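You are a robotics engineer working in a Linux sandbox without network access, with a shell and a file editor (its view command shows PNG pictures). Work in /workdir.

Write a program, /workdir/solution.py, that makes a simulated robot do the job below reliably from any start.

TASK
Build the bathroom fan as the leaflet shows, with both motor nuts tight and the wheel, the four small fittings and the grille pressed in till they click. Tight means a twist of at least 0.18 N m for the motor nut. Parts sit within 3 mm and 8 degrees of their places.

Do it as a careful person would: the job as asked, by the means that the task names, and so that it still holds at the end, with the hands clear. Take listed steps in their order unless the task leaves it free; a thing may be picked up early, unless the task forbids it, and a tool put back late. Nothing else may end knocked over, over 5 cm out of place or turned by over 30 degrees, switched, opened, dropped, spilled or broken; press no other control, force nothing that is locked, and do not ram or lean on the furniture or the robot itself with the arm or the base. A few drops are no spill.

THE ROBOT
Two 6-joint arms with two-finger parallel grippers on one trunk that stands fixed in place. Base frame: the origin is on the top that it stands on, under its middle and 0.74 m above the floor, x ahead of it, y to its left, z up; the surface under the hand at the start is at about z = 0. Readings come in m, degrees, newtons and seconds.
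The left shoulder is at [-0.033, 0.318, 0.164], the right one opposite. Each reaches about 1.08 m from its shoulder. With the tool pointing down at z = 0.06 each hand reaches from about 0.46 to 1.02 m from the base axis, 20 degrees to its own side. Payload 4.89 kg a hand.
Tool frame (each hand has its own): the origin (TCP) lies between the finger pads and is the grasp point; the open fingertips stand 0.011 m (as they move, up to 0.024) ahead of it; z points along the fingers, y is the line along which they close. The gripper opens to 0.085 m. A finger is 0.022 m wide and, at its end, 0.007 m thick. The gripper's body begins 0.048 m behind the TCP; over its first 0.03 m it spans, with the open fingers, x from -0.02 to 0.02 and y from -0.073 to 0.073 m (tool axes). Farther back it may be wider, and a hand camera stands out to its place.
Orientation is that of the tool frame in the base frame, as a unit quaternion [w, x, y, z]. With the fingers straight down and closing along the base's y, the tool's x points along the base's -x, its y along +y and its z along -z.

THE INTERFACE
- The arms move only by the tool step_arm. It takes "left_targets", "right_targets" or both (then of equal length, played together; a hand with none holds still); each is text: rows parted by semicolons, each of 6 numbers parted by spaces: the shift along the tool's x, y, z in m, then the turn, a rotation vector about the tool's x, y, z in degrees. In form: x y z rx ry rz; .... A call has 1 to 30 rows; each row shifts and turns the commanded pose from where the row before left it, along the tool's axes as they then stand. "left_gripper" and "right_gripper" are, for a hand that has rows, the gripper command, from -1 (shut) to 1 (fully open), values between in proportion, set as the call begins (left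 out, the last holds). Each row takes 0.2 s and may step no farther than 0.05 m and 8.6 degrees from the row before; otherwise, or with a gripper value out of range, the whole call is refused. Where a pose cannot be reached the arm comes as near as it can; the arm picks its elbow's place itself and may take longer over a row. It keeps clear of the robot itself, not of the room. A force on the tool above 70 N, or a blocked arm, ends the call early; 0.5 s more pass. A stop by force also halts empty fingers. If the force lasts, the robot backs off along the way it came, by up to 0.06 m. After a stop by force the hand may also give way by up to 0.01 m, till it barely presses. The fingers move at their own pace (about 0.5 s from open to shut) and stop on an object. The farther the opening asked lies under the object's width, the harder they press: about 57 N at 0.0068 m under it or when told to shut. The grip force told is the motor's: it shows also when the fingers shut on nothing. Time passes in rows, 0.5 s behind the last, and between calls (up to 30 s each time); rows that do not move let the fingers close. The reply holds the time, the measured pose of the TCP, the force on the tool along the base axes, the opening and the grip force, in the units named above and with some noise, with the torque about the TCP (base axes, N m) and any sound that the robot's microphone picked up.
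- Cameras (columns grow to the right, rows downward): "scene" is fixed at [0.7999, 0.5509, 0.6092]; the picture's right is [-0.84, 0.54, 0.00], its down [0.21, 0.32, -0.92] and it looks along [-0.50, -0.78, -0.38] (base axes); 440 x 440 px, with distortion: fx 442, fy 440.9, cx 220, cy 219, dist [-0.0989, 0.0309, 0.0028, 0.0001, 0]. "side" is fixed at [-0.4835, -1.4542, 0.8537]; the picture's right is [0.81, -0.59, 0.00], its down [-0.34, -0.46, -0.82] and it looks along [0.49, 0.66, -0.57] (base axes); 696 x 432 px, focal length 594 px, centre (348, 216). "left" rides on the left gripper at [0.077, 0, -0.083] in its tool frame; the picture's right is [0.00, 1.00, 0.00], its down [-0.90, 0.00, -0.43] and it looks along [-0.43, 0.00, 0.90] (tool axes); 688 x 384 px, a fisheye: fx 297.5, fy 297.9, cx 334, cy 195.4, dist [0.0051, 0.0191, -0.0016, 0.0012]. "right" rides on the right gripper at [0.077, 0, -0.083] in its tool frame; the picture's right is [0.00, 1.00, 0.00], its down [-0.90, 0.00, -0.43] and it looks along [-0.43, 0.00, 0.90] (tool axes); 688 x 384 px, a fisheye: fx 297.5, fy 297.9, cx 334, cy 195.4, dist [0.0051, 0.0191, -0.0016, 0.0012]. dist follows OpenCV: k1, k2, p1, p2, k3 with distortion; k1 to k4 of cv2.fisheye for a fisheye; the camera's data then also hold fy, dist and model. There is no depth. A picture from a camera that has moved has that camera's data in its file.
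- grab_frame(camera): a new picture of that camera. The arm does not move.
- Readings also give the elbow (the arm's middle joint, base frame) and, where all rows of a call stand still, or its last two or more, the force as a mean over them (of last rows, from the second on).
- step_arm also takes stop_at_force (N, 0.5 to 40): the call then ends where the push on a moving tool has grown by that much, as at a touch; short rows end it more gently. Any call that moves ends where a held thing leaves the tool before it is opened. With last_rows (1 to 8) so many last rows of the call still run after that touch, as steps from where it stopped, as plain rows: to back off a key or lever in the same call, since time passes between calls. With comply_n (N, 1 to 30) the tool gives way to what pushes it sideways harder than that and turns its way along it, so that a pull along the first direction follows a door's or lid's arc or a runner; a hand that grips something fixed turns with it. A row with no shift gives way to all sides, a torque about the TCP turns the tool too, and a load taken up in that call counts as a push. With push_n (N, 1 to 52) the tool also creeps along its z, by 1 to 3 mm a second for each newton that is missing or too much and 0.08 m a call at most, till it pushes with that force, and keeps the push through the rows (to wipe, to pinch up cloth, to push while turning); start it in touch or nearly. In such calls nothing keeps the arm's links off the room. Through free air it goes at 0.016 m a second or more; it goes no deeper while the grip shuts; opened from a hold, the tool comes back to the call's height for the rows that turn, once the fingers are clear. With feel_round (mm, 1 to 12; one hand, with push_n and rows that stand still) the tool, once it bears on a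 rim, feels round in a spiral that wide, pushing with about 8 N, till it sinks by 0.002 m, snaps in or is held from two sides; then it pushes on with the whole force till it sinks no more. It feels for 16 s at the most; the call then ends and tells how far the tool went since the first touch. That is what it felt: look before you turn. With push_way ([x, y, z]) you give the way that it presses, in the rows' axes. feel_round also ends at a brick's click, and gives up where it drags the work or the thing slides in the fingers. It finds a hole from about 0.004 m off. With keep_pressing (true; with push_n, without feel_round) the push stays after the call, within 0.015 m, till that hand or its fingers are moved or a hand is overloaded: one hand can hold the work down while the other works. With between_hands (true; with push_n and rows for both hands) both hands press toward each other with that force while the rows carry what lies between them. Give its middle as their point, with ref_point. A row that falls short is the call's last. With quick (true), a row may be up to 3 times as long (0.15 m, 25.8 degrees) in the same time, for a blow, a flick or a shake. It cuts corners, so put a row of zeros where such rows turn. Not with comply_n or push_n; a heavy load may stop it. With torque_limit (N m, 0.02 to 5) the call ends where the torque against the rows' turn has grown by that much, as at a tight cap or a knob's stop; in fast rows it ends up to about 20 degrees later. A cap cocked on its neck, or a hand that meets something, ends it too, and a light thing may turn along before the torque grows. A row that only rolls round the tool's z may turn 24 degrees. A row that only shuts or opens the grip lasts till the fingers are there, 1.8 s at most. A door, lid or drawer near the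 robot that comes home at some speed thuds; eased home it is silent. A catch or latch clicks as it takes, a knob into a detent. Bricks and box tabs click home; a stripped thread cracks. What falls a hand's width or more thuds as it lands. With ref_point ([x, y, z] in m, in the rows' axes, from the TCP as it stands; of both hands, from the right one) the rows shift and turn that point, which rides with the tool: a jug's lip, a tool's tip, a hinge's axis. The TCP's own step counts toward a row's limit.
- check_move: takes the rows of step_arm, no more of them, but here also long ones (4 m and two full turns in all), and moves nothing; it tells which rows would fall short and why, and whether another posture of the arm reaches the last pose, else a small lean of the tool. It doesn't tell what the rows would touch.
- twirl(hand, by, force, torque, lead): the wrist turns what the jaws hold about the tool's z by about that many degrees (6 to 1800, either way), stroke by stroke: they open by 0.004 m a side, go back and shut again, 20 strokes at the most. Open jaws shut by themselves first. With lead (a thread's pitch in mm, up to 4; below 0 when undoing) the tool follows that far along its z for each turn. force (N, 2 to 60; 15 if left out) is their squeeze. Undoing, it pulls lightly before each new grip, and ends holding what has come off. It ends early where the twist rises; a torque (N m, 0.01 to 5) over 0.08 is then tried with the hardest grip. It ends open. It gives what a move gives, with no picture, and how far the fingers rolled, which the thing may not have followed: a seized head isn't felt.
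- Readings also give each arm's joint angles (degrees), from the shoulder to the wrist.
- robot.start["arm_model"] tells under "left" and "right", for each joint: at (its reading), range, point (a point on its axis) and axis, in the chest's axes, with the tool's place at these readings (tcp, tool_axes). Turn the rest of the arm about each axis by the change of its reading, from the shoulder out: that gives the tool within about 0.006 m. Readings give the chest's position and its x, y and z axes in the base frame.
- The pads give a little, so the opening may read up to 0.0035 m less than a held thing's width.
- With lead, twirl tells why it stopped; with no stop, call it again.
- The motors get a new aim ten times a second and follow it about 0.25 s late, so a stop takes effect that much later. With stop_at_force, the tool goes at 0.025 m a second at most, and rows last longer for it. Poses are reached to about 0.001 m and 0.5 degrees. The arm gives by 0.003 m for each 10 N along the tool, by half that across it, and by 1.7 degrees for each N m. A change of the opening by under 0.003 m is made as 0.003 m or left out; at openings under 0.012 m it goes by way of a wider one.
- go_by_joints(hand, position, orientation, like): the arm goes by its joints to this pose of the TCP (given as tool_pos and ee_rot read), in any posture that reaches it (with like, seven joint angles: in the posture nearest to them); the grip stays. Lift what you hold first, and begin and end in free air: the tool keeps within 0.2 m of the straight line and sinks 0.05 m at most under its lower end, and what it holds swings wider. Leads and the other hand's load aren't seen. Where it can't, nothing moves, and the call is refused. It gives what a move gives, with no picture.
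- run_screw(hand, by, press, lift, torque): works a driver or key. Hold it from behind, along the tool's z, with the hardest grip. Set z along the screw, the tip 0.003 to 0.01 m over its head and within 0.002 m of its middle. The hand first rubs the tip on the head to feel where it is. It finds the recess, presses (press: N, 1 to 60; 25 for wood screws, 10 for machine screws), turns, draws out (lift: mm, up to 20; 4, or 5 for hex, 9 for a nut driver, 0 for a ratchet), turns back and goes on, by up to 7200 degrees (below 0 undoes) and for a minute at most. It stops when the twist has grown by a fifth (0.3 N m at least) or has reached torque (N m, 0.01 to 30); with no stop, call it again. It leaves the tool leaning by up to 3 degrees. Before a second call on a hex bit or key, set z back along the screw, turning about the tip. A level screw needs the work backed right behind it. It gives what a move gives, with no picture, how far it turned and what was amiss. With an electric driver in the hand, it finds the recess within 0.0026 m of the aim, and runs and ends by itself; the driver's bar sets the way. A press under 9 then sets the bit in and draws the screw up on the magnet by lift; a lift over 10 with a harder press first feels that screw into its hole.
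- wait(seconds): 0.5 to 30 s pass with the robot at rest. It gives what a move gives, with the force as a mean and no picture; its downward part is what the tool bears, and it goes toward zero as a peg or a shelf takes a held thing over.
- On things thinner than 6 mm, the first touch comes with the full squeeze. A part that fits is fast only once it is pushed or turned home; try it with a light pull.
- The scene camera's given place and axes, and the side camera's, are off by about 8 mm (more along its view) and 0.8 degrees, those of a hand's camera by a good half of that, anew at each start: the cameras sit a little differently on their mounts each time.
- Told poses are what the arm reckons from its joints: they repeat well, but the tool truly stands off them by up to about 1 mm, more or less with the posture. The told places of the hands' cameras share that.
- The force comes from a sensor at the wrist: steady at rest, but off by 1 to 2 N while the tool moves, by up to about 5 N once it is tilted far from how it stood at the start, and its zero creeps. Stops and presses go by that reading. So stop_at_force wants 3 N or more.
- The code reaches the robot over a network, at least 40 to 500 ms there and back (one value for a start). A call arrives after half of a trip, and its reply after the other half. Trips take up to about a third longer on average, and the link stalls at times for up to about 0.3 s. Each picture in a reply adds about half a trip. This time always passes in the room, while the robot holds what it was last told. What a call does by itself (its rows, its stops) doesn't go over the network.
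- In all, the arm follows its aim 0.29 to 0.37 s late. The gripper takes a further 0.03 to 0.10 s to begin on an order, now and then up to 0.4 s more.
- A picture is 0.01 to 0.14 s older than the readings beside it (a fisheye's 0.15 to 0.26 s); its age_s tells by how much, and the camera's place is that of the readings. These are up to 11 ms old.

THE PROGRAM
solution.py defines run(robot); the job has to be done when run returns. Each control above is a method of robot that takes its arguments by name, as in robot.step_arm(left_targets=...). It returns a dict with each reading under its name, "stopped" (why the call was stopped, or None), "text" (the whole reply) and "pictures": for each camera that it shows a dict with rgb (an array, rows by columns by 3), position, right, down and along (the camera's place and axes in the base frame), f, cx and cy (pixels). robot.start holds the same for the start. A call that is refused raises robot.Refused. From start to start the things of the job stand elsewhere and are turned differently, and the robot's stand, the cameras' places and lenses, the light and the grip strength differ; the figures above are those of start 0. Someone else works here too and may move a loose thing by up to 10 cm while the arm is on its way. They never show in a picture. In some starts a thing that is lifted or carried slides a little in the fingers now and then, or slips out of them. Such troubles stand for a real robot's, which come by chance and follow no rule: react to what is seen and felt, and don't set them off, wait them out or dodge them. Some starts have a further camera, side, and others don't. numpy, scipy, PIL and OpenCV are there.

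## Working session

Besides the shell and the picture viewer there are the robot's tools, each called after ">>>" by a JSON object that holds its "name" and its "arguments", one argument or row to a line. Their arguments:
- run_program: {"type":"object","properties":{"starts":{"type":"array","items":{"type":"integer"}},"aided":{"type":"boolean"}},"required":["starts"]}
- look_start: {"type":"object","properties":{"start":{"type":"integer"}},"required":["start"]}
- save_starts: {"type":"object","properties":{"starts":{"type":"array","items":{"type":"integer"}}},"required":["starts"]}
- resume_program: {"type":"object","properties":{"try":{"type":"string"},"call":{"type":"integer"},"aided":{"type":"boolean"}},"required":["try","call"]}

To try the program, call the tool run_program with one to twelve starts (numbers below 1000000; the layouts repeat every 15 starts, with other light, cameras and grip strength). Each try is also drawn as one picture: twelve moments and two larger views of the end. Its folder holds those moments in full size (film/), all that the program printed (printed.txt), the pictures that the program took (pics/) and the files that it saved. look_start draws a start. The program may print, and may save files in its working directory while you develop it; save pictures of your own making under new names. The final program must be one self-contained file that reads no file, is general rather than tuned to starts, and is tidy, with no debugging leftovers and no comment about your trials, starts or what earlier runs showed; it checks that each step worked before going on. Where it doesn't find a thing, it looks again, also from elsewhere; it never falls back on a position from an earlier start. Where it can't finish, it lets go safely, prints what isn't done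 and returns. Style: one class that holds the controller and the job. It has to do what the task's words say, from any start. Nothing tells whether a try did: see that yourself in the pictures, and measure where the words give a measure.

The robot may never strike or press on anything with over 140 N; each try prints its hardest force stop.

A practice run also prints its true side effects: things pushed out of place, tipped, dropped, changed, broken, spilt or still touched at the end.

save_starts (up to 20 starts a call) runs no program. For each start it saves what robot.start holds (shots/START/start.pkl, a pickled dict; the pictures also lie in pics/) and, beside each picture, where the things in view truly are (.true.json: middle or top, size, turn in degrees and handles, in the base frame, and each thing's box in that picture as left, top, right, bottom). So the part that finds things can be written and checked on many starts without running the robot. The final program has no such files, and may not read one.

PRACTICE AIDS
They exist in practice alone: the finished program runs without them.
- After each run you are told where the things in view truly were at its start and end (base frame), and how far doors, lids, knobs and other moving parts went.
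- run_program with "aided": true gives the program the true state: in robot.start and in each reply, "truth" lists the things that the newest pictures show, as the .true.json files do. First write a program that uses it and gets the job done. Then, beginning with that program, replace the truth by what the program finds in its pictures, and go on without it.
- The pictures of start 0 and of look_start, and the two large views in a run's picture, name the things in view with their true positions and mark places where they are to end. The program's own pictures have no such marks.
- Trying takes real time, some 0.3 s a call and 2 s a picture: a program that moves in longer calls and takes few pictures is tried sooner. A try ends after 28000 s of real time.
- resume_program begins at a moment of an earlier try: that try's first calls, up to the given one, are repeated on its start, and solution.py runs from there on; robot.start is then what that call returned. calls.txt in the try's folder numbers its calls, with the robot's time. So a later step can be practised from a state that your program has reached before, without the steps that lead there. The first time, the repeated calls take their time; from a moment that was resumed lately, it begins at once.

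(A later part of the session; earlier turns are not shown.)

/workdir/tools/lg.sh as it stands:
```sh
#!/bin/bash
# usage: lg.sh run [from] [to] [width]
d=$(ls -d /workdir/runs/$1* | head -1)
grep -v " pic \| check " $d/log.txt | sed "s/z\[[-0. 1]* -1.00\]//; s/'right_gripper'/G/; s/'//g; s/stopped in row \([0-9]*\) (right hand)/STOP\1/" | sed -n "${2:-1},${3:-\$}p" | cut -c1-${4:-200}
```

>>> {"name": "run_program", "arguments": {
  "starts": [0,2,4,7,9,12],
  "aided": true
}}

```text
start 0: the program ran to its end; ended at 1050 s after 812 calls; force stops 0; side effects: none; picture: runs/018_start0/film.png
truly, at the start (base frame, m): fan housing middle [0.35, -0.568, 0.041], turned -86.0 degrees; motor mount middle [0.095, -0.319, 0.006], turned -152.0 degrees; fan motor middle [0.325, -0.855, 0.038], turned -90.0 degrees; motor mount middle [0.083, -0.178, 0.006], turned 159.0 degrees; duct collar middle [0.44, -0.949, 0.051], turned -124.0 degrees; motor nut middle [0.265, -0.13, 0.008], turned -90.0 degrees; motor capacitor middle [0.308, -0.976, 0.019], turned -60.0 degrees; motor nut middle [0.233, -0.373, 0.014], turned 159.0 degrees; blower wheel middle [0.432, -0.825, 0.019], turned -90.0 degrees; fan grille middle [0.383, -0.3, 0.023], turned -90.0 degrees; fan receptacle middle [0.242, -0.805, 0.021], turned -90.0 degrees; cable gland middle [0.147, -0.971, 0.014], turned 29.0 degrees; humidity sensor middle [0.242, -0.97, 0.022], turned -90.0 degrees; orange crew t-shirt middle [0.192, 0.143, 0.044], its own corners (two of the hem, then the upper outer ends) [[0.098, 0.135, 0.003], [0.202, 0.162, 0.002], [0.111, 0.014, 0.012], [0.123, 0.202, 0.001]], the middle of its top edge [0.302, 0.111, 0.004], 12% lying open; fan parts board middle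 [0.35, -0.89, 0.006], turned -90.0 degrees; fan grille board middle [0.35, -0.3, 0.006], turned -90.0 degrees
truly, at the end (base frame, m): fan housing middle [0.324, -0.635, 0.041], turned -106.0 degrees; motor mount middle [0.309, -0.69, 0.026], turned 92.0 degrees; fan motor middle [0.325, -0.63, 0.04], turned -105.0 degrees; motor mount middle [0.342, -0.57, 0.026], turned -8.0 degrees; duct collar middle [0.44, -0.949, 0.051], turned -124.0 degrees; motor nut middle [0.265, -0.13, 0.008], turned -90.0 degrees; motor capacitor middle [0.31, -0.975, 0.019], turned 29.0 degrees; motor nut middle [0.342, -0.571, 0.044], turned 93.0 degrees; blower wheel middle [0.432, -0.825, 0.019], turned -90.0 degrees; fan grille middle [0.382, -0.291, 0.023], turned -88.0 degrees; fan receptacle middle [0.242, -0.805, 0.021], turned -90.0 degrees; cable gland middle [0.147, -0.971, 0.014], turned 29.0 degrees; humidity sensor middle [0.242, -0.97, 0.022], turned -90.0 degrees; fan leaflet middle [0.628, -0.549, 0.133], turned -88.0 degrees; fan grille board middle [0.349, -0.292, 0.006], turned -88.0 degrees; fan parts board middle [0.35, -0.89, 0.006], turned -90.0 degrees
mount 1: the fingers did not close on it
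mount 2: the fingers did not close on it
mount 2: the fingers did not close on it
mount 2: the fingers did not close on it
mount 2: the fingers did not close on it
mount 2: the fingers did not close on it
mount 2: the fingers did not close on it
mount 2: the fingers did not close on it
mount 2: the fingers did not close on it
nut 1: it does not come tight
nut 1: it has left the fingers
nut 1: it is not to be seen
nut 1: the hand did not get through
nut 1: the hand did not get through
nut 1: the hand did not get through
nut 1: the hand did not get through
nut 1: the hand did not get through
nut 1: the hand did not get through
fitted: ['mount 1', 'mount 2', 'motor']

start 2: the program ran to its end; ended at 571 s after 435 calls; force stops 0; side effects: none; picture: runs/018_start2/film.png
truly, at the start (base frame, m): fan housing middle [0.348, -0.606, 0.041], turned -94.0 degrees; motor mount middle [0.284, -0.141, 0.006], turned -20.0 degrees; fan motor middle [0.332, -0.846, 0.038], turned 93.0 degrees; motor mount middle [0.241, -0.147, 0.006], turned -10.0 degrees; duct collar middle [0.427, -0.976, 0.051], turned 1.0 degrees; motor nut middle [0.221, -0.195, 0.014], turned 149.0 degrees; motor capacitor middle [0.371, -1.005, 0.019], turned 128.0 degrees; motor nut middle [0.241, -0.358, 0.014], turned -84.0 degrees; blower wheel middle [0.43, -0.833, 0.019], turned -87.0 degrees; fan grille middle [0.383, -0.3, 0.023], turned -90.0 degrees; fan receptacle middle [0.251, -0.796, 0.016], turned 68.0 degrees; cable gland middle [0.217, -0.92, 0.02], turned -57.0 degrees; humidity sensor middle [0.249, -0.989, 0.022], turned -87.0 degrees; fan parts board middle [0.352, -0.903, 0.006], turned -87.0 degrees; orange crew t-shirt middle [0.192, 0.143,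 0.044], its own corners (two of the hem, then the upper outer ends) [[0.098, 0.135, 0.003], [0.202, 0.162, 0.002], [0.111, 0.014, 0.012], [0.123, 0.202, 0.001]], the middle of its top edge [0.302, 0.111, 0.004], 12% lying open; fan grille board middle [0.35, -0.3, 0.006], turned -90.0 degrees
truly, at the end (base frame, m): fan housing middle [0.347, -0.605, 0.041], turned -94.0 degrees; motor mount middle [0.284, -0.141, 0.006], turned -20.0 degrees; fan motor middle [0.332, -0.846, 0.038], turned 93.0 degrees; motor mount middle [0.351, -0.539, 0.026], turned 164.0 degrees; duct collar middle [0.427, -0.976, 0.051], turned 1.0 degrees; motor nut middle [0.221, -0.195, 0.014], turned 149.0 degrees; motor capacitor middle [0.371, -1.005, 0.019], turned 128.0 degrees; motor nut middle [0.241, -0.358, 0.014], turned -84.0 degrees; blower wheel middle [0.43, -0.833, 0.019], turned -87.0 degrees; fan grille middle [0.383, -0.3, 0.023], turned -90.0 degrees; fan receptacle middle [0.251, -0.796, 0.016], turned 68.0 degrees; cable gland middle [0.217, -0.92, 0.02], turned -57.0 degrees; humidity sensor middle [0.249, -0.989, 0.022], turned -87.0 degrees; fan grille board middle [0.35, -0.3, 0.006], turned -90.0 degrees; orange crew t-shirt middle [0.192, 0.143, 0.044], its own corners (two of the hem, then the upper outer ends) [[0.098, 0.135, 0.003], [0.202, 0.162, 0.002], [0.111, 0.014, 0.012], [0.123, 0.202, 0.001]], the middle of its top edge [0.302, 0.111, 0.004], 12% lying open
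mount 1: the fingers did not close on it
mount 1: the fingers did not close on it
mount 1: the fingers did not close on it
mount 1: the fingers did not close on it
mount 1: the fingers did not close on it
mount 1: it has left the fingers
mount 1: it is not to be seen
mount 1: it is not to be seen
mount 1: it is not to be seen
mount 1: it is not to be seen
fitted: []

start 4: the program ran to its end; ended at 412 s after 284 calls; force stops 0; side effects: none; picture: runs/018_start4/film.png
truly, at the start (base frame, m): fan housing middle [0.304, -0.58, 0.041], turned 168.0 degrees; motor mount middle [0.245, -0.334, 0.012], turned -18.0 degrees; fan motor middle [0.325, -0.855, 0.038], turned -90.0 degrees; motor mount middle [0.271, -0.143, 0.006], turned 65.0 degrees; duct collar middle [0.423, -0.99, 0.051], turned -67.0 degrees; motor nut middle [0.081, -0.28, 0.008], turned -176.0 degrees; motor capacitor middle [0.281, -0.985, 0.019], turned 47.0 degrees; motor nut middle [0.233, -0.39, 0.014], turned -90.0 degrees; blower wheel middle [0.436, -0.81, 0.019], turned 101.0 degrees; fan grille middle [0.383, -0.3, 0.023], turned -90.0 degrees; fan receptacle middle [0.272, -0.808, 0.016], turned -57.0 degrees; cable gland middle [0.132, -0.864, 0.014], turned -53.0 degrees; humidity sensor middle [0.242, -0.97, 0.022], turned -90.0 degrees; fan parts board middle [0.35, -0.89, 0.006], turned -90.0 degrees; orange crew t-shirt middle [0.192, 0.143, 0.044], its own corners (two of the hem, then the upper outer ends) [[0.098, 0.135, 0.003], [0.202, 0.162, 0.002], [0.111, 0.014, 0.012], [0.123, 0.202, 0.001]], the middle of its top edge [0.302, 0.111, 0.004], 12% lying open; fan grille board middle [0.35, -0.3, 0.006], turned -90.0 degrees
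truly, at the end (base frame, m): fan housing middle [0.304, -0.58, 0.041], turned 168.0 degrees; motor mount middle [0.368, -0.594, 0.026], turned -61.0 degrees; fan motor middle [0.325, -0.855, 0.038], turned -90.0 degrees; motor mount middle [0.265, -0.143, 0.006], turned 67.0 degrees; duct collar middle [0.423, -0.99, 0.051], turned -67.0 degrees; motor nut middle [0.081, -0.28, 0.008], turned -176.0 degrees; motor capacitor middle [0.281, -0.985, 0.019], turned 47.0 degrees; motor nut middle [0.233, -0.39, 0.014], turned -90.0 degrees; blower wheel middle [0.436, -0.81, 0.019], turned 101.0 degrees; fan grille middle [0.383, -0.3, 0.023], turned -90.0 degrees; fan receptacle middle [0.272, -0.808, 0.016], turned -57.0 degrees; cable gland middle [0.132, -0.864, 0.014], turned -53.0 degrees; humidity sensor middle [0.242, -0.97, 0.022], turned -90.0 degrees; fan grille board middle [0.35, -0.3, 0.006], turned -90.0 degrees; orange crew t-shirt middle [0.192, 0.143, 0.044], its own corners (two of the hem, then the upper outer ends) [[0.098, 0.135, 0.003], [0.202, 0.162, 0.002], [0.111, 0.014, 0.012], [0.123, 0.202, 0.001]], the middle of its top edge [0.302, 0.111, 0.004], 12% lying open
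missing nut 2
mount 2: the fingers did not close on it
mount 2: the fingers did not close on it
mount 2: the fingers did not close on it
mount 2: the fingers did not close on it
mount 2: the fingers did not close on it
mount 2: the fingers did not close on it
mount 2: the fingers did not close on it
mount 2: the fingers did not close on it
mount 2: the fingers did not close on it
mount 2: the fingers did not close on it
fitted: ['mount 1']

start 7: the program ran to its end; ended at 793 s after 605 calls; force stops 0; side effects: none; picture: runs/018_start7/film.png
truly, at the start (base frame, m): fan housing middle [0.368, -0.596, 0.041], turned -88.0 degrees; motor mount middle [0.16, -0.139, 0.006], turned 84.0 degrees; fan motor middle [0.325, -0.855, 0.038], turned -90.0 degrees; motor mount middle [0.253, -0.135, 0.006], turned 65.0 degrees; duct collar middle [0.408, -0.93, 0.051], turned 94.0 degrees; motor nut middle [0.19, -0.278, 0.01], turned 24.0 degrees; motor capacitor middle [0.284, -0.966, 0.019], turned 117.0 degrees; motor nut middle [0.232, -0.394, 0.014], turned -90.0 degrees; blower wheel middle [0.432, -0.825, 0.019], turned -90.0 degrees; fan grille middle [0.383, -0.305, 0.023], turned -90.0 degrees; fan receptacle middle [0.24, -0.791, 0.016], turned 76.0 degrees; cable gland middle [0.15, -0.845, 0.014], turned 135.0 degrees; humidity sensor middle [0.242, -0.97, 0.022], turned -90.0 degrees; fan parts board middle [0.35, -0.89, 0.006], turned -90.0 degrees; fan grille board middle [0.35, -0.305, 0.006], turned -90.0 degrees
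truly, at the end (base frame, m): fan housing middle [0.366, -0.594, 0.041], turned -87.0 degrees; motor mount middle [0.362, -0.527, 0.026], turned -123.0 degrees; fan motor middle [0.365, -0.59, 0.04], turned -86.0 degrees; motor mount middle [0.368, -0.651, 0.026], turned -65.0 degrees; duct collar middle [0.408, -0.93, 0.051], turned 94.0 degrees; motor nut middle [0.067, -0.191, 0.013], turned 119.0 degrees; motor capacitor middle [0.282, -0.967, 0.019], turned -153.0 degrees; motor nut middle [0.362, -0.528, 0.042], turned 6.0 degrees; blower wheel middle [0.432, -0.825, 0.019], turned -90.0 degrees; fan grille middle [0.383, -0.305, 0.023], turned -90.0 degrees; fan receptacle middle [0.24, -0.791, 0.016], turned 76.0 degrees; cable gland middle [0.15, -0.845, 0.014], turned 135.0 degrees; humidity sensor middle [0.242, -0.97, 0.022], turned -90.0 degrees; fan grille board middle [0.35, -0.305, 0.006], turned -90.0 degrees; orange crew t-shirt middle [0.192, 0.143, 0.044], its own corners (two of the hem, then the upper outer ends) [[0.098, 0.135, 0.003], [0.202, 0.162, 0.002], [0.111, 0.014, 0.012], [0.123, 0.202, 0.001]], the middle of its top edge [0.302, 0.111, 0.004], 12% lying open
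mount 2: it is no longer there
mount 2: the fingers did not close on it
mount 2: the fingers did not close on it
mount 2: the fingers did not close on it
mount 2: the fingers did not close on it
mount 2: the fingers did not close on it
mount 2: the fingers did not close on it
nut 2: it has left the fingers
nut 2: it is no longer there
nut 2: there is no room to take it
nut 2: it is no longer there
nut 2: there is no room to take it
nut 2: the fingers did not close on it
nut 2: there is no room to take it
nut 2: there is no room to take it
nut 2: there is no room to take it
nut 2: there is no room to take it
fitted: ['mount 1', 'mount 2', 'motor', 'nut 1']

start 9: the program ran to its end; ended at 375 s after 296 calls; force stops 0; side effects: none; picture: runs/018_start9/film.png
truly, at the start (base frame, m): fan housing middle [0.349, -0.59, 0.041], turned 76.0 degrees; motor mount middle [0.292, -0.14, 0.006], turned 68.0 degrees; fan motor middle [0.325, -0.855, 0.038], turned -90.0 degrees; motor mount middle [0.139, -0.148, 0.006], turned 96.0 degrees; duct collar middle [0.406, -0.951, 0.051], turned 144.0 degrees; motor nut middle [0.087, -0.268, 0.008], turned -43.0 degrees; motor capacitor middle [0.29, -0.987, 0.019], turned 123.0 degrees; motor nut middle [0.233, -0.39, 0.014], turned -90.0 degrees; blower wheel middle [0.432, -0.825, 0.019], turned -90.0 degrees; fan grille middle [0.383, -0.3, 0.023], turned -90.0 degrees; fan receptacle middle [0.269, -0.779, 0.016], turned -178.0 degrees; cable gland middle [0.066, -0.941, 0.014], turned 150.0 degrees; humidity sensor middle [0.242, -0.97, 0.022], turned -90.0 degrees; fan parts board middle [0.35, -0.89, 0.006], turned -90.0 degrees; orange crew t-shirt middle [0.192, 0.143, 0.044], its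 own corners (two of the hem, then the upper outer ends) [[0.098, 0.135, 0.003], [0.202, 0.162, 0.002], [0.111, 0.014, 0.012], [0.123, 0.202, 0.001]], the middle of its top edge [0.302, 0.111, 0.004], 12% lying open; fan grille board middle [0.35, -0.3, 0.006], turned -90.0 degrees
truly, at the end (base frame, m): fan housing middle [0.349, -0.59, 0.041], turned 76.0 degrees; motor mount middle [0.332, -0.655, 0.026], turned -98.0 degrees; fan motor middle [0.325, -0.855, 0.038], turned -90.0 degrees; motor mount middle [0.142, -0.155, 0.006], turned 98.0 degrees; duct collar middle [0.406, -0.951, 0.051], turned 144.0 degrees; motor nut middle [0.087, -0.268, 0.008], turned -43.0 degrees; motor capacitor middle [0.29, -0.987, 0.019], turned 123.0 degrees; motor nut middle [0.233, -0.39, 0.014], turned -90.0 degrees; blower wheel middle [0.432, -0.825, 0.019], turned -90.0 degrees; fan grille middle [0.383, -0.3, 0.023], turned -90.0 degrees; fan receptacle middle [0.269, -0.779, 0.016], turned -178.0 degrees; cable gland middle [0.066, -0.941, 0.014], turned 150.0 degrees; humidity sensor middle [0.242, -0.97, 0.022], turned -90.0 degrees; fan grille board middle [0.35, -0.3, 0.006], turned -90.0 degrees; orange crew t-shirt middle [0.192, 0.143, 0.044], its own corners (two of the hem, then the upper outer ends) [[0.098, 0.135, 0.003], [0.202, 0.162, 0.002], [0.111, 0.014, 0.012], [0.123, 0.202, 0.001]], the middle of its top edge [0.302, 0.111, 0.004], 12% lying open
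mount 1: the fingers did not close on it
mount 2: the fingers did not close on it
mount 2: the fingers did not close on it
mount 2: the fingers did not close on it
mount 2: the fingers did not close on it
mount 2: the fingers did not close on it
mount 2: the fingers did not close on it
mount 2: the fingers did not close on it
mount 2: the fingers did not close on it
mount 2: the fingers did not close on it
mount 2: the fingers did not close on it
fitted: ['mount 1']

start 12: the program ran to its end; ended at 428 s after 287 calls; force stops 0; side effects: none; picture: runs/018_start12/film.png
truly, at the start (base frame, m): fan housing middle [0.293, -0.583, 0.041], turned -161.0 degrees; motor mount middle [0.138, -0.256, 0.006], turned 50.0 degrees; fan motor middle [0.325, -0.855, 0.038], turned -90.0 degrees; motor mount middle [0.132, -0.133, 0.006], turned -79.0 degrees; duct collar middle [0.462, -0.975, 0.051], turned -66.0 degrees; motor nut middle [0.073, -0.255, 0.008], turned 145.0 degrees; motor capacitor middle [0.355, -0.993, 0.019], turned -3.0 degrees; motor nut middle [0.233, -0.39, 0.014], turned -90.0 degrees; blower wheel middle [0.432, -0.825, 0.019], turned -90.0 degrees; fan grille middle [0.383, -0.3, 0.023], turned -90.0 degrees; fan receptacle middle [0.273, -0.78, 0.016], turned 109.0 degrees; cable gland middle [0.124, -0.866, 0.014], turned 47.0 degrees; humidity sensor middle [0.234, -0.992, 0.016], turned -42.0 degrees; fan parts board middle [0.35, -0.89, 0.006], turned -90.0 degrees
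truly, at the end (base frame, m): fan housing middle [0.293, -0.583, 0.041], turned -161.0 degrees; motor mount middle [0.357, -0.562, 0.026], turned -143.0 degrees; fan motor middle [0.325, -0.855, 0.038], turned -90.0 degrees; motor mount middle [0.134, -0.137, 0.006], turned -82.0 degrees; duct collar middle [0.462, -0.975, 0.051], turned -66.0 degrees; motor nut middle [0.073, -0.255, 0.008], turned 145.0 degrees; motor capacitor middle [0.355, -0.993, 0.019], turned -3.0 degrees; motor nut middle [0.233, -0.39, 0.014], turned -90.0 degrees; blower wheel middle [0.432, -0.825, 0.019], turned -90.0 degrees; fan grille middle [0.383, -0.3, 0.023], turned -90.0 degrees; fan receptacle middle [0.273, -0.78, 0.016], turned 109.0 degrees; cable gland middle [0.124, -0.866, 0.014], turned 47.0 degrees; humidity sensor middle [0.234, -0.992, 0.016], turned -42.0 degrees; fan grille board middle [0.35, -0.3, 0.006], turned -90.0 degrees; orange crew t-shirt middle [0.192, 0.143, 0.044], its own corners (two of the hem, then the upper outer ends) [[0.098, 0.135, 0.003], [0.202, 0.162, 0.002], [0.111, 0.014, 0.012], [0.123, 0.202, 0.001]], the middle of its top edge [0.302, 0.111, 0.004], 12% lying open; touch-up goods board middle [0.268, -0.33, -0.204], turned -90.0 degrees
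missing nut 2
mount 1: the fingers did not close on it
mount 2: the fingers did not close on it
mount 2: the fingers did not close on it
mount 2: the fingers did not close on it
mount 2: the fingers did not close on it
mount 2: the fingers did not close on it
mount 2: the fingers did not close on it
mount 2: the fingers did not close on it
mount 2: the fingers did not close on it
mount 2: the fingers did not close on it
mount 2: the fingers did not close on it
fitted: ['mount 1']
```

```bash
cd /workdir && tools/lg.sh 018_start0 1 95 190
```

```text
1 t3 L x10  [379.3 339.5 330.2] yaw -0.0  F [-0.4 -0.3 0.4] Tz -0.01 g 85.1/0
3 t4 R x1  [207.6 -916.8 358.2] yaw 0.0  F [-0.1 -0.5 0.0] Tz -0.01 g 85.1/0
4 t7 R x13 {G: 1.0} [299.9 -1016.6 209.1] yaw -89.8 z[-0.00 0.26 -0.97] F [0.8 -1.4 0.7] Tz 0.04 g 85.1/0
7 t8 R x1  [299.9 -1016.5 209.2] yaw -89.8 z[-0.00 0.26 -0.97] F [0.4 -1.2 0.8] Tz 0.03 g 85.1/0
8 t10 R x5 {G: 1.0} [330.0 -856.3 208.6] yaw -89.8 z[0.00 0.26 -0.97] F [-0.1 -0.6 0.3] Tz 0.00 g 85.1/0
11 t11 R x1  [330.0 -856.3 208.5] yaw -89.8 z[-0.00 0.26 -0.97] F [0.0 -0.5 0.2] Tz 0.01 g 85.1/0
12 t14 R x9 {G: 1.0} [353.2 -613.0 208.2] yaw -30.4 z[-0.22 0.13 -0.97] F [-0.8 -2.4 0.0] Tz -0.08 g 85.1/0
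15 t15 R x1  [353.3 -613.2 208.1] yaw -29.9 z[-0.22 0.13 -0.97] F [-0.5 -2.2 0.0] Tz -0.07 g 85.1/0
16 t18 R x10 {G: 1.0} [320.9 -352.8 208.8] yaw 39.9 z[-0.20 -0.17 -0.97] F [0.0 -1.3 -0.4] Tz -0.04 g 85.1/0
19 t19 R x1  [321.0 -352.9 208.8] yaw 39.9 z[-0.20 -0.17 -0.97] F [0.2 -1.2 -0.4] Tz -0.04 g 85.1/0
20 t21 R x8 {G: 1.0} [280.4 -172.9 208.4] yaw 89.9 z[-0.00 -0.26 -0.97] F [0.3 -1.3 -0.1] Tz 0.00 g 85.1/0
23 t26 R x1  [280.6 -173.1 208.4] yaw 89.8 z[-0.00 -0.26 -0.97] F [0.3 -1.0 -0.4] Tz 0.00 g 85.1/0
24 t29 R x10 {G: 1.0} [371.5 -549.7 149.8] yaw 41.5 z[-0.20 -0.17 -0.97] F [-0.2 -0.4 -0.3] Tz -0.01 g 85.1/0
27 t30 R x1  [371.7 -549.5 149.7] yaw 41.7 z[-0.20 -0.17 -0.97] F [-0.4 -0.3 -0.5] Tz 0.00 g 85.1/0
28 t34 R x13 {G: 1.0} [340.5 -567.2 192.3] yaw -48.6  F [0.6 -0.6 0.1] Tz 0.00 g 85.1/0
31 t35 R x1  [340.5 -567.1 192.3] yaw -48.5  F [0.4 -0.6 0.0] Tz 0.00 g 85.1/0
32 t38 R x12 {G: 1.0} [317.6 -607.6 136.5] yaw -128.3 z[0.21 0.27 -0.94] F [1.5 -0.7 0.2] Tz 0.10 g 85.1/0
35 t40 R x1  [317.6 -607.6 136.5] yaw -128.2 z[0.21 0.27 -0.94] F [1.8 -0.7 0.2] Tz 0.12 g 85.1/0
36 t42 R x10 {G: 1.0} [333.4 -569.1 163.8] yaw -198.2 z[0.08 -0.03 -1.00] F [0.3 -0.7 -0.4] Tz 0.00 g 85.1/0
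   >> foot 0 [60.1 -420.0 115.0] tilt 0 yaw 0.0
   >> housing 0 [348.9 -568.9 41.0] tilt 0 yaw -86.8 | err [-1.1 -0.9 0.0] tilt 0 yaw -86.0
   >> board 1 0 [349.6 -301.0 6.0] tilt 0 yaw 89.7 | err [-0.4 -1.0 0.0] tilt 0 yaw -90.0
   >> board 2 0 [349.1 -891.0 6.0] tilt 0 yaw 89.7 | err [-0.9 -1.0 0.0] tilt 0 yaw -90.0
   >> mount 1 0 [83.4 -176.4 6.0] tilt 0 yaw -180.0 | err [0.4 1.6 0.0] tilt 0 yaw 159.0
   >> mount 2 0 [94.5 -318.1 6.0] tilt 0 yaw -180.0 | err [-0.5 0.9 0.0] tilt 0 yaw -152.0
   >> motor 0 [323.1 -856.0 38.0] tilt 0 yaw 90.0 | err [-1.9 -1.0 -0.0] tilt 0 yaw -90.0
   >> nut 1 0 [233.3 -372.7 13.5] tilt 0 yaw 180.0 | err [0.3 0.3 -0.5] tilt 0 yaw 159.0
   >> nut 2 0 [265.7 -129.1 7.6] tilt 0 yaw -180.0 | err [0.7 0.9 -0.4] tilt 0 yaw -90.0
   >> wheel 0 [430.4 -826.4 19.0] tilt 0 yaw -180.0 | err [-1.6 -1.4 0.0] tilt 0 yaw -90.0
   >> gland 0 [143.7 -970.7 14.0] tilt 0 yaw 180.0 | err [-3.3 0.3 0.0] tilt 0 yaw 29.0
   >> receptacle 0 [239.6 -805.1 21.0] tilt 0 yaw 90.3 | err [-2.4 -0.1 0.0] tilt 0 yaw -90.0
   >> sensor 0 [240.8 -968.8 24.4] tilt 89 yaw -173.3 | err [-1.2 1.2 2.4] tilt 0 yaw -90.0
   >> capacitor 0 [306.3 -976.6 18.5] tilt 90 yaw -150.7 | err [-1.7 -0.6 -0.5] tilt 90 yaw -60.0
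   >> collar 0 [440.4 -950.2 51.0] tilt 0 yaw -124.6 | err [0.4 -1.2 -0.0] tilt 0 yaw -124.0
   >> grille 0 [384.5 -300.3 22.5] tilt 0 yaw 89.7 | err [1.5 -0.3 -0.5] tilt 0 yaw -90.0
===== mount 1 cpu 28
40 t67 R x1  [333.5 -569.1 163.8] yaw -198.1 z[0.08 -0.03 -1.00] F [0.3 -0.7 -0.7] Tz 0.00 g 85.1/0
41 t74 R x30 {G: -0.2} [166.7 -185.4 135.4] yaw 42.1 z[-0.06 -0.06 -1.00] F [1.1 -0.8 -0.8] Tz 0.00 g 33.9/0
42 t76 R x8 {G: -0.2} [84.1 -173.7 77.2] yaw 89.8 z[0.00 -0.09 -1.00] F [-0.1 -0.8 -0.9] Tz 0.02 g 33.9/0
43 t77 R x1  [83.6 -174.8 77.2] yaw -269.7 z[0.00 -0.09 -1.00] F [0.2 -0.7 -0.2] Tz 0.01 g 33.9/0
   >> mount 1 1.031 [82.5 -178.5 6.0] tilt 0 yaw 180.0 | err [-0.5 -0.5 0.0] tilt 0 yaw 159.0
47 t79 R x1 {G: -0.2} [82.3 -176.3 77.3] yaw -269.7 z[0.00 -0.09 -1.00] F [0.9 -0.1 -0.3] Tz 0.00 g 33.9/0
48 t82 R x2 {stop_at_force: 7} [82.6 -176.4 27.2] yaw -269.7 z[0.00 -0.09 -1.00] F [1.0 -1.1 -1.2] Tz 0.01 g 33.9/0
49 t83 R x1 {G: -0.529} [82.7 -176.5 27.2] yaw -269.8 z[-0.00 -0.08 -1.00] F [0.8 -1.2 -0.6] Tz 0.00 g 20.3/2
50 t84 R x1 {G: -0.2} [82.6 -176.5 27.1] yaw -269.8 z[-0.00 -0.08 -1.00] F [0.8 -1.3 -0.5] Tz 0.01 g 34.4/0
   >> mount 1 TROUBLE the fingers did not close on it 0 
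51 t85 R x3  [82.2 -177.3 129.3] yaw -269.8 z[-0.00 -0.08 -1.00] F [0.3 -1.0 -0.9] Tz 0.00 g 34.4/0
53 t86 R x1  [82.3 -177.1 129.4] yaw -269.8 z[-0.00 -0.08 -1.00] F [0.4 -1.3 -0.6] Tz -0.01 g 34.4/0
54 t88 R x5 {G: 1.0} [69.4 -146.7 139.5] yaw -245.2 z[0.11 -0.23 -0.97] F [0.8 -0.3 -0.6] Tz -0.02 g 84.8/0
57 t89 R x1  [69.5 -146.7 139.5] yaw -245.3 z[0.11 -0.24 -0.97] F [0.8 0.0 -0.8] Tz -0.02 g 84.8/0
58 t92 R x11 {G: 1.0} [109.3 -158.0 139.2] yaw 34.7 z[-0.22 -0.15 -0.97] F [-0.3 -1.2 -0.2] Tz -0.02 g 84.8/0
62 t94 R x1  [109.2 -158.1 139.1] yaw 34.8 z[-0.22 -0.15 -0.97] F [-0.5 -1.3 -0.2] Tz -0.03 g 84.8/0
63 t96 R x8 {G: -0.2} [82.3 -176.8 77.7] yaw 75.3 z[-0.03 -0.09 -1.00] F [-0.3 -1.1 -0.3] Tz 0.00 g 33.9/0
   >> mount 1 1.009 [82.2 -178.5 6.0] tilt 0 yaw 180.0 | err [-0.8 -0.5 0.0] tilt 0 yaw 158.0
67 t98 R x1 {G: -0.2} [82.3 -176.9 77.8] yaw 75.3 z[-0.02 -0.08 -1.00] F [-0.4 -1.5 0.2] Tz 0.00 g 33.9/0
68 t101 R x2 {stop_at_force: 7} [82.6 -176.6 27.2] yaw 75.3 z[-0.03 -0.09 -1.00] F [0.2 -0.3 -0.2] Tz 0.01 g 33.9/0
69 t102 R x1 {G: -0.529} [82.5 -176.7 27.3] yaw 75.3 z[-0.02 -0.08 -1.00] F [0.1 -0.4 -0.2] Tz 0.00 g 21.1/6
70 t104 R x3  [82.5 -176.9 133.0] yaw 75.2 z[-0.02 -0.08 -1.00] F [0.3 -0.1 -0.7] Tz -0.02 g 21.1/5
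   >> load 0.9027 [82.1 -178.3 111.2] tilt 0 yaw -179.8 slid [-0.2 0.0 0.6] | err [0.1 -0.3 -0.8] tilt 0 yaw 158.0
73 t105 R x1  [82.4 -177.0 132.9] yaw 75.2 z[-0.02 -0.08 -1.00] F [0.2 0.1 -0.7] Tz -0.02 g 21.1/6
74 t110 R x19  [346.6 -503.2 132.4] yaw -71.7 z[-0.03 0.08 -1.00] F [0.5 -0.8 -0.6] Tz 0.01 g 21.1/6
   >> load 0.656 [346.1 -502.1 111.4] tilt 0 yaw 33.3 slid [-0.3 -0.0 -0.8] | err [0.1 -0.1 0.4] tilt 0 yaw 11.0
   >> housing 0.8558 [348.5 -568.9 41.0] tilt 0 yaw -86.7 | err [-1.5 -0.9 0.0] tilt 0 yaw -86.0
76 t113 R x2 {stop_at_force: 7} [346.2 -502.9 77.9] yaw -71.6 z[-0.03 0.08 -1.00] F [0.4 -0.4 -0.3] Tz 0.02 g 21.1/5
   >> load 0.6957 [345.6 -501.5 57.2] tilt 0 yaw 33.4 slid [0.3 -0.0 -0.3] | err [-0.4 0.5 0.2] tilt 0 yaw 11.0
   >> housing 0.7877 [348.2 -568.7 41.0] tilt 0 yaw -86.7 | err [-1.8 -0.7 0.0] tilt 0 yaw -86.0
78 t114 R x1  [344.7 -503.5 78.1] yaw -71.6 z[-0.03 0.09 -1.00] F [0.5 -0.4 -0.1] Tz 0.02 g 21.1/5
79 t116 R x1 {stop_at_force: 5} [344.7 -503.5 46.8] yaw -71.6 z[-0.03 0.09 -1.00] F [1.0 -2.0 -0.2] Tz 0.01 g 21.6/8 STOP1: TOUCH
   >> left 0.0001218 
80 t117 R x1 {G: -0.294} [344.7 -503.4 47.5] yaw -71.6 z[-0.03 0.09 -1.00] F [0.5 -1.4 -0.7] Tz 0.01 g 30.4/0
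81 t118 R x2  [342.2 -494.5 65.4] yaw -71.6 z[-0.03 0.09 -1.00] F [0.4 -0.9 -0.4] Tz 0.00 g 30.4/0
82 t120 R x1 {G: -0.765} [341.7 -494.3 65.5] yaw -71.6 z[-0.03 0.09 -1.00] F [0.7 -0.9 0.0] Tz 0.01 g 10.4/0
83 t121 R x1 {stop_at_force: 5} [341.7 -494.2 57.2] yaw -71.6 z[-0.03 0.09 -1.00] F [-0.1 -1.2 0.0] Tz 0.01 g 10.4/0 STOP1: TOUCH
   >> touch -0.0001612 
84 t123 R x5 {push_n: 15, push_way: [-0.0872, -0.0, 0.9962]} [341.7 -494.2 57.0] yaw -71.7 z[-0.03 0.08 -1.00] F [-3.8 2.5 15.5] Tz -0.01 g 10.4/0
   >> pressed -0.0003612 
85 t124 R x2  [341.7 -494.1 124.8] yaw -71.6 z[-0.03 0.09 -1.00] F [0.7 -2.3 -1.3] Tz -0.01 g 10.4/0
   >> mount 1 seated 0.978 [343.4 -502.2 26.0] tilt 0 yaw -86.7 | err [-0.6 -0.2 0.0] tilt 0 yaw 11.0
===== mount 2 cpu 32
89 t126 R x1  [342.0 -494.2 130.3] yaw -71.6 z[-0.03 0.09 -1.00] F [0.7 -0.3 -1.0] Tz 0.00 g 10.4/0
90 t131 R x19 {G: -0.2} [113.9 -283.7 69.7] yaw 60.0 z[-0.28 -0.50 -0.82] F [-0.6 -1.2 -0.7] Tz -0.02 g 34.4/0
91 t132 R x1  [113.9 -283.6 69.6] yaw 60.1 z[-0.28 -0.50 -0.82] F [-0.8 -1.1 -0.5] Tz -0.01 g 34.4/0
92 t132 R x1  [115.1 -284.1 68.8] yaw 60.1 z[-0.29 -0.49 -0.82] F [-0.4 -1.6 -0.4] Tz -0.04 g 34.4/0
93 t134 R x1  [114.3 -283.8 68.9] yaw 60.2 z[-0.29 -0.49 -0.82] F [-0.2 -2.2 -1.0] Tz -0.09 g 34.4/0
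   >> mount 2 0.9782 [94.5 -319.4 6.0] tilt 0 yaw 180.0 | err [-0.5 -0.4 0.0] tilt 0 yaw -152.0
97 t136 R x1 {G: -0.2} [114.6 -285.1 68.8] yaw 59.9 z[-0.29 -0.49 -0.82] F [-0.7 -2.0 -0.7] Tz -0.04 g 34.4/0
98 t138 R x2 {stop_at_force: 7} [99.9 -309.9 27.9] yaw 60.1 z[-0.29 -0.49 -0.82] F [-0.5 -0.9 -0.3] Tz -0.01 g 34.4/0
99 t140 R x1 {G: -0.529} [100.0 -309.9 27.9] yaw 60.1 z[-0.29 -0.49 -0.82] F [-0.6 -0.7 -0.2] Tz 0.00 g 21.1/3
100 t141 R x1 {G: -0.2} [100.0 -309.9 27.9] yaw 60.1 z[-0.29 -0.49 -0.82] F [-0.4 -0.8 -0.3] Tz -0.01 g 33.9/0
   >> mount 2 TROUBLE the fingers did not close on it 0 
101 t142 R x3  [135.8 -248.3 130.7] yaw 60.2 z[-0.29 -0.49 -0.82] F [0.0 -0.9 -1.5] Tz -0.06 g 33.9/0
105 t143 R x1  [136.0 -248.1 130.8] yaw 60.1 z[-0.29 -0.49 -0.82] F [-0.2 -0.8 -1.7] Tz -0.02 g 33.9/0
106 t145 R x6 {G: 1.0} [86.6 -233.8 130.9] yaw -259.8 z[0.10 -0.56 -0.82] F [1.7 0.7 -1.4] Tz -0.15 g 84.8/0
110 t146 R x1  [86.6 -233.8 130.9] yaw -259.8 z[0.10 -0.57 -0.82] F [1.5 0.8 -1.5] Tz -0.13 g 84.8/0
111 t149 R x11 {G: 1.0} [172.9 -283.4 130.3] yaw 20.1 z[-0.54 -0.19 -0.82] F [-1.6 -2.2 -0.1] Tz -0.13 g 84.8/0
```

```bash
cd /workdir && n=$(tools/lg.sh 018_start0 | grep -n "===== motor" | cut -d: -f1); tools/lg.sh 018_start0 $n $((n+85)) 200
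```

```text
===== motor cpu 53
336 t354 R x1  [352.3 -625.3 129.1] yaw -72.0  F [0.5 -0.8 -0.3] Tz 0.01 g 10.4/0
337 t356 R x7 {G: 0.506} [323.1 -856.8 93.4] yaw -90.0  F [0.5 0.0 -0.6] Tz 0.02 g 64.0/0
338 t357 R x1  [323.3 -856.4 93.3] yaw -90.0  F [0.5 0.2 -0.4] Tz 0.01 g 64.0/0
   >> motor 0.7808 [324.4 -854.8 38.0] tilt 0 yaw 89.4 | err [-0.6 0.2 -0.0] tilt 0 yaw -90.0
342 t359 R x1 {G: 0.506} [324.3 -854.7 93.2] yaw -90.5  F [0.3 -0.4 -0.4] Tz 0.03 g 64.0/0
343 t362 R x2 {stop_at_force: 7} [325.0 -855.0 43.0] yaw -90.5  F [0.9 -1.0 -1.1] Tz 0.02 g 64.0/0
344 t364 R x1 {G: 0.035} [324.9 -854.9 43.2] yaw -90.5  F [0.5 -0.5 -0.8] Tz 0.01 g 52.0/56
345 t365 R x3  [324.3 -854.9 141.5] yaw -90.5  F [0.9 -0.5 -5.2] Tz 0.01 g 52.0/56
   >> load 0.4649 [324.3 -854.5 137.5] tilt 0 yaw 89.5 slid [0.4 -0.0 -0.8] | err [-0.7 0.5 1.5] tilt 0 yaw -90.0
348 t366 R x1  [324.2 -854.9 141.7] yaw -90.5  F [0.8 -0.4 -5.1] Tz 0.01 g 52.0/56
349 t369 R x9  [349.4 -564.7 141.2] yaw -87.0  F [0.6 -0.5 -4.9] Tz 0.02 g 52.0/56
   >> load 0.3932 [349.4 -564.6 137.1] tilt 0 yaw 93.0 slid [-0.3 -0.0 0.1] | err [0.4 0.4 1.1] tilt 0 yaw -87.0
   >> housing 0.9503 [348.7 -568.8 41.0] tilt 0 yaw -86.8 | err [-1.3 -0.8 0.0] tilt 0 yaw -86.0
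351 t373 R x2 {stop_at_force: 7} [348.7 -564.8 63.7] yaw -87.0  F [0.3 -0.1 -4.7] Tz 0.02 g 52.0/56
   >> load 0.5362 [348.7 -564.6 59.6] tilt 0 yaw 93.0 slid [0.1 -0.0 -0.0] | err [-0.3 0.4 1.6] tilt 0 yaw -87.0
   >> housing 0.6536 [349.1 -568.4 41.0] tilt 0 yaw -86.7 | err [-0.9 -0.4 0.0] tilt 0 yaw -86.0
353 t374 R x1  [349.1 -564.0 63.1] yaw -86.5  F [0.4 -0.1 -5.3] Tz 0.03 g 52.0/56
354 t376 R x1 {stop_at_force: 5} [348.9 -564.1 45.6] yaw -86.5  F [0.8 -0.3 -3.5] Tz 0.02 g 52.0/56 STOP1: TOUCH
   >> left 0.00152 
355 t377 R x1 {G: 0.412} [349.0 -564.1 45.6] yaw -86.6  F [0.7 -0.5 -0.8] Tz 0.02 g 60.5/0
356 t378 R x2  [348.6 -564.1 79.9] yaw -86.6  F [0.6 -1.1 -1.2] Tz 0.00 g 60.5/0
357 t379 R x1 {G: -0.482} [348.6 -564.1 79.8] yaw -86.5  F [0.3 -1.0 -1.0] Tz 0.01 g 22.4/0
358 t380 R x1 {stop_at_force: 5} [348.9 -564.4 72.3] yaw -86.5  F [0.5 -1.3 0.2] Tz 0.03 g 22.4/0 STOP1: TOUCH
   >> touch 0.002045 
359 t382 R x5 {push_n: 15, push_way: [0.0, -0.0, 1.0]} [348.9 -564.4 72.2] yaw -86.5  F [-0.3 0.6 13.9] Tz 0.06 g 22.4/1
   >> pressed 0.001945 
360 t383 R x2  [348.5 -564.2 123.5] yaw -86.6  F [0.9 -0.1 -1.7] Tz 0.02 g 22.4/0
   >> motor seated 0.7447 [348.5 -564.7 40.0] tilt 0 yaw -86.8 | err [-0.5 -0.7 0.0] tilt 0 yaw -86.0
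===== nut 1 cpu 55
364 t385 R x1  [348.8 -563.9 128.5] yaw -86.5  F [0.0 -0.3 -0.4] Tz 0.00 g 22.4/0
365 t388 R x13 {G: -0.111} [256.5 -372.7 83.1] yaw 0.1 z[-0.34 0.00 -0.94] F [-1.0 -1.2 0.2] Tz -0.03 g 38.4/0
366 t389 R x1  [257.9 -372.4 83.1] yaw 0.1 z[-0.34 0.00 -0.94] F [-0.9 -1.4 -0.3] Tz -0.05 g 38.4/0
367 t390 R x1  [257.8 -372.5 83.1] yaw 0.1 z[-0.34 0.00 -0.94] F [-0.8 -1.2 -0.1] Tz -0.04 g 38.4/0
368 t391 R x1  [256.4 -372.9 83.2] yaw 0.0 z[-0.35 -0.00 -0.94] F [-0.4 -1.5 -0.3] Tz -0.05 g 38.4/0
   >> nut 1 1.031 [232.1 -373.4 13.5] tilt 0 yaw 180.0 | err [-0.9 -0.4 -0.5] tilt 0 yaw 159.0
372 t393 R x1 {G: -0.111} [255.8 -373.8 83.3] yaw 0.0 z[-0.35 0.00 -0.94] F [-0.8 -1.5 -0.3] Tz -0.05 g 38.4/0
373 t395 R x2 {stop_at_force: 7} [238.1 -373.8 37.2] yaw 0.0 z[-0.35 0.00 -0.94] F [-1.4 -1.7 -0.3] Tz -0.06 g 38.4/0
374 t396 R x1  [239.1 -373.1 36.2] yaw 0.1 z[-0.34 -0.01 -0.94] F [-0.9 -1.8 0.0] Tz -0.06 g 38.4/0
375 t398 R x1 {G: -0.581} [238.9 -373.0 36.2] yaw 0.1 z[-0.34 -0.01 -0.94] F [-1.1 -1.7 0.4] Tz -0.05 g 25.6/56
376 t400 R x3  [274.3 -372.6 134.8] yaw -0.1 z[-0.34 -0.00 -0.94] F [-0.8 -1.7 -1.0] Tz -0.09 g 25.6/56
   >> load 0.3793 [268.6 -372.7 110.5] tilt 0 yaw 179.9 slid [-1.6 0.0 0.9] | err [-0.4 0.3 -1.5] tilt 0 yaw 159.0
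379 t401 R x1  [275.4 -373.3 136.9] yaw 0.1 z[-0.34 -0.01 -0.94] F [-0.8 -1.8 -1.4] Tz -0.08 g 25.6/57
380 t403 R x9  [157.1 -151.8 51.1] yaw 0.1 z[-0.34 -0.01 -0.94] F [-0.5 -1.0 -1.2] Tz -0.01 g 25.6/56
381 t405 R x1 {stop_at_force: 3.5} [157.8 -151.8 30.0] yaw 0.1 z[-0.34 -0.01 -0.94] F [-0.5 -1.6 1.0] Tz -0.07 g 25.6/57 STOP1: TOUCH
382 t406 R x1 {G: -0.205} [157.8 -151.8 30.0] yaw 0.1 z[-0.34 -0.01 -0.94] F [-0.8 -1.8 -0.2] Tz -0.07 g 34.4/0
383 t408 R x3  [158.2 -151.5 131.3] yaw 0.0 z[-0.34 -0.00 -0.94] F [-1.3 -1.3 -0.3] Tz -0.07 g 34.4/0
386 t409 R x1  [158.2 -151.4 131.1] yaw 0.1 z[-0.34 -0.01 -0.94] F [-1.4 -1.5 -0.3] Tz -0.09 g 34.4/0
387 t411 R x5 {G: -0.111} [151.6 -152.4 82.0] yaw 15.1  F [0.2 -0.5 -0.3] Tz 0.02 g 37.6/0
388 t412 R x1  [152.9 -152.0 81.8] yaw 15.1  F [0.1 -1.0 -0.3] Tz 0.02 g 37.6/0
389 t412 R x1  [151.9 -151.5 81.6] yaw 15.1  F [-0.1 -0.6 -0.3] Tz 0.03 g 37.6/0
390 t413 R x1  [151.9 -151.5 81.6] yaw 15.1  F [0.1 -0.9 0.0] Tz 0.03 g 37.6/0
   >> nut 1 0.6146 [151.9 -152.3 7.6] tilt 0 yaw 180.0 | err [0.9 -0.3 -0.4] tilt 0 yaw 160.0
393 t415 R x1  [151.7 -151.8 128.9] yaw 15.1  F [0.1 -0.6 -1.0] Tz 0.01 g 37.6/0
394 t418 R x10 {G: 1.0} [154.9 -115.9 130.5] yaw 84.9 z[-0.02 -0.26 -0.96] F [0.1 -0.8 -1.1] Tz 0.00 g 85.1/0
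   >> nut 1 0.6492 [150.9 -152.2 5.1] tilt 8 yaw 93.6 | err [-0.1 -0.2 -2.9] tilt 0 yaw 160.0
398 t420 R x1  [155.0 -115.9 130.6] yaw 84.8 z[-0.02 -0.26 -0.96] F [0.0 -0.8 -1.2] Tz 0.01 g 85.1/0
399 t423 R x12 {G: -0.111} [154.6 -152.2 79.0] yaw 3.5 z[-0.15 -0.02 -0.99] F [-0.1 -0.8 -0.3] Tz 0.00 g 37.6/0
400 t424 R x1  [154.5 -152.3 78.5] yaw 3.6 z[-0.14 -0.01 -0.99] F [0.1 -1.3 -0.7] Tz 0.00 g 37.6/0
   >> nut 1 0.653 [150.8 -152.3 4.9] tilt 9 yaw 95.2 | err [-0.2 -0.3 -3.1] tilt 0 yaw 160.0
404 t426 R x1 {G: -0.111} [154.6 -152.2 78.5] yaw 5.1 z[-0.16 -0.01 -0.99] F [0.2 -1.4 -0.3] Tz 0.00 g 37.6/0
405 t428 R x2 {stop_at_force: 7} [154.4 -152.2 28.9] yaw 5.1 z[-0.16 -0.01 -0.99] F [0.1 -1.1 -0.6] Tz 0.00 g 37.6/0
406 t430 R x1 {G: -0.581} [154.4 -152.3 29.0] yaw 5.1 z[-0.16 -0.01 -0.99] F [0.0 -1.0 -0.5] Tz 0.00 g 25.9/56
407 t432 R x3  [154.4 -152.4 137.9] yaw 5.1 z[-0.16 -0.01 -0.99] F [0.1 -0.6 -1.7] Tz -0.01 g 25.9/56
   >> load 0.5287 [150.2 -152.8 116.1] tilt 9 yaw 95.1 slid [0.8 -0.0 -1.9] | err [-0.8 -0.8 -0.9] tilt 0 yaw 160.0
410 t433 R x1  [154.2 -152.3 138.5] yaw 5.1 z[-0.16 -0.01 -0.99] F [0.0 -0.6 -1.5] Tz -0.01 g 25.9/56
411 t436 R x11  [344.9 -502.5 135.3] yaw -71.8  F [0.4 -0.3 -1.6] Tz 0.01 g 25.9/56
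   >> load 0.5139 [344.8 -502.0 114.4] tilt 0 yaw 18.2 slid [-0.3 -0.0 -1.2] | err [-0.2 1.0 0.4] tilt 9 yaw 83.0
   >> housing 0.8361 [348.4 -568.8 41.0] tilt 0 yaw -86.7 | err [-1.6 -0.8 0.0] tilt 0 yaw -86.0
413 t439 R x2 {stop_at_force: 7} [344.5 -503.0 80.3] yaw -71.8  F [0.5 -0.2 -1.1] Tz 0.01 g 25.9/55
   >> load 0.3751 [344.5 -502.9 59.0] tilt 0 yaw 18.2 slid [-0.4 -0.0 0.4] | err [-0.5 0.1 0.0] tilt 9 yaw 83.0
   >> housing 0.7682 [348.4 -568.7 41.0] tilt 0 yaw -86.7 | err [-1.6 -0.7 0.0] tilt 0 yaw -86.0
415 t440 R x1  [344.5 -502.9 80.3] yaw -71.8  F [0.6 -0.2 -0.7] Tz 0.02 g 25.9/56
416 t441 R x1  [345.0 -502.2 80.2] yaw -71.8  F [0.2 -0.2 -1.0] Tz 0.02 g 25.9/56
417 t442 R x1 {stop_at_force: 5} [344.3 -501.6 74.0] yaw -71.8  F [0.2 -0.5 -0.5] Tz 0.01 g 25.6/55 STOP1: TOUCH
418 t460 R x3 {push_n: 20, push_way: [0.0, 0.0, 1.0], feel_round: 4} [344.2 -501.8 69.5] yaw -72.6  F [-5.8 -3.8 7.6] Tz 0.00 g 25.3/53 the right tool went since the first touch: [-0.0002, 0.0004, -0.
   >> left 0.006224 
419 t524 R twirl {by: 1800, lead: 1.0, torque: 0.25} [344.5 -501.5 67.3] yaw -192.1  F [0.3 -0.7 -0.5] Tz 0.00 g 38.1/0 fingers rolled: 1020.0 strokes: 7
420 t525 R x1  [344.6 -502.2 67.4] yaw -192.2  F [-0.4 -1.1 -0.6] Tz 0.01 g 38.1/0
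421 t595 R twirl {by: 1800, lead: 1.0, torque: 0.25} [339.5 -497.2 75.1] yaw -16.1  F [-0.4 -0.9 -1.2] Tz -0.02 g 0.0/46 fingers rolled: 720.0 strokes: 5 stopped: the grip shut on nothing
422 t596 R x1  [344.7 -502.8 75.7] yaw -16.1  F [0.3 -0.7 -1.5] Tz -0.03 g 0.0/46
423 t597 R x1  [344.4 -502.7 75.6] yaw -16.1  F [0.3 -0.7 -1.3] Tz -0.03 g 0.0/46
424 t599 R twirl {by: 1800, lead: 1.0, torque: 0.25} [344.4 -502.7 75.6] yaw -16.1  F [0.5 -0.6 -1.3] Tz -0.03 g 0.0/46 fingers rolled: 0.0 strokes: 0 stopped: the jaws are shut, and hold nothing
425 t602 R twirl {by: 1800, lead: 1.0, torque: 0.25} [344.4 -502.7 75.6] yaw -16.1  F [0.5 -0.9 -1.3] Tz -0.02 g 0.0/45 fingers rolled: 0.0 strokes: 0 stopped: the jaws are shut, and hold nothing
426 t604 R twirl {by: 1800, lead: 1.0, torque: 0.25} [344.4 -502.7 75.6] yaw -16.1  F [0.5 -0.8 -1.5] Tz -0.03 g 0.0/46 fingers rolled: 0.0 strokes: 0 stopped: the jaws are shut, and hold nothing
427 t606 R twirl {by: 1800, lead: 1.0, torque: 0.25} [344.4 -502.7 75.6] yaw -16.1  F [0.5 -0.9 -1.3] Tz -0.03 g 0.0/46 fingers rolled: 0.0 strokes: 0 stopped: the jaws are shut, and hold nothing
```

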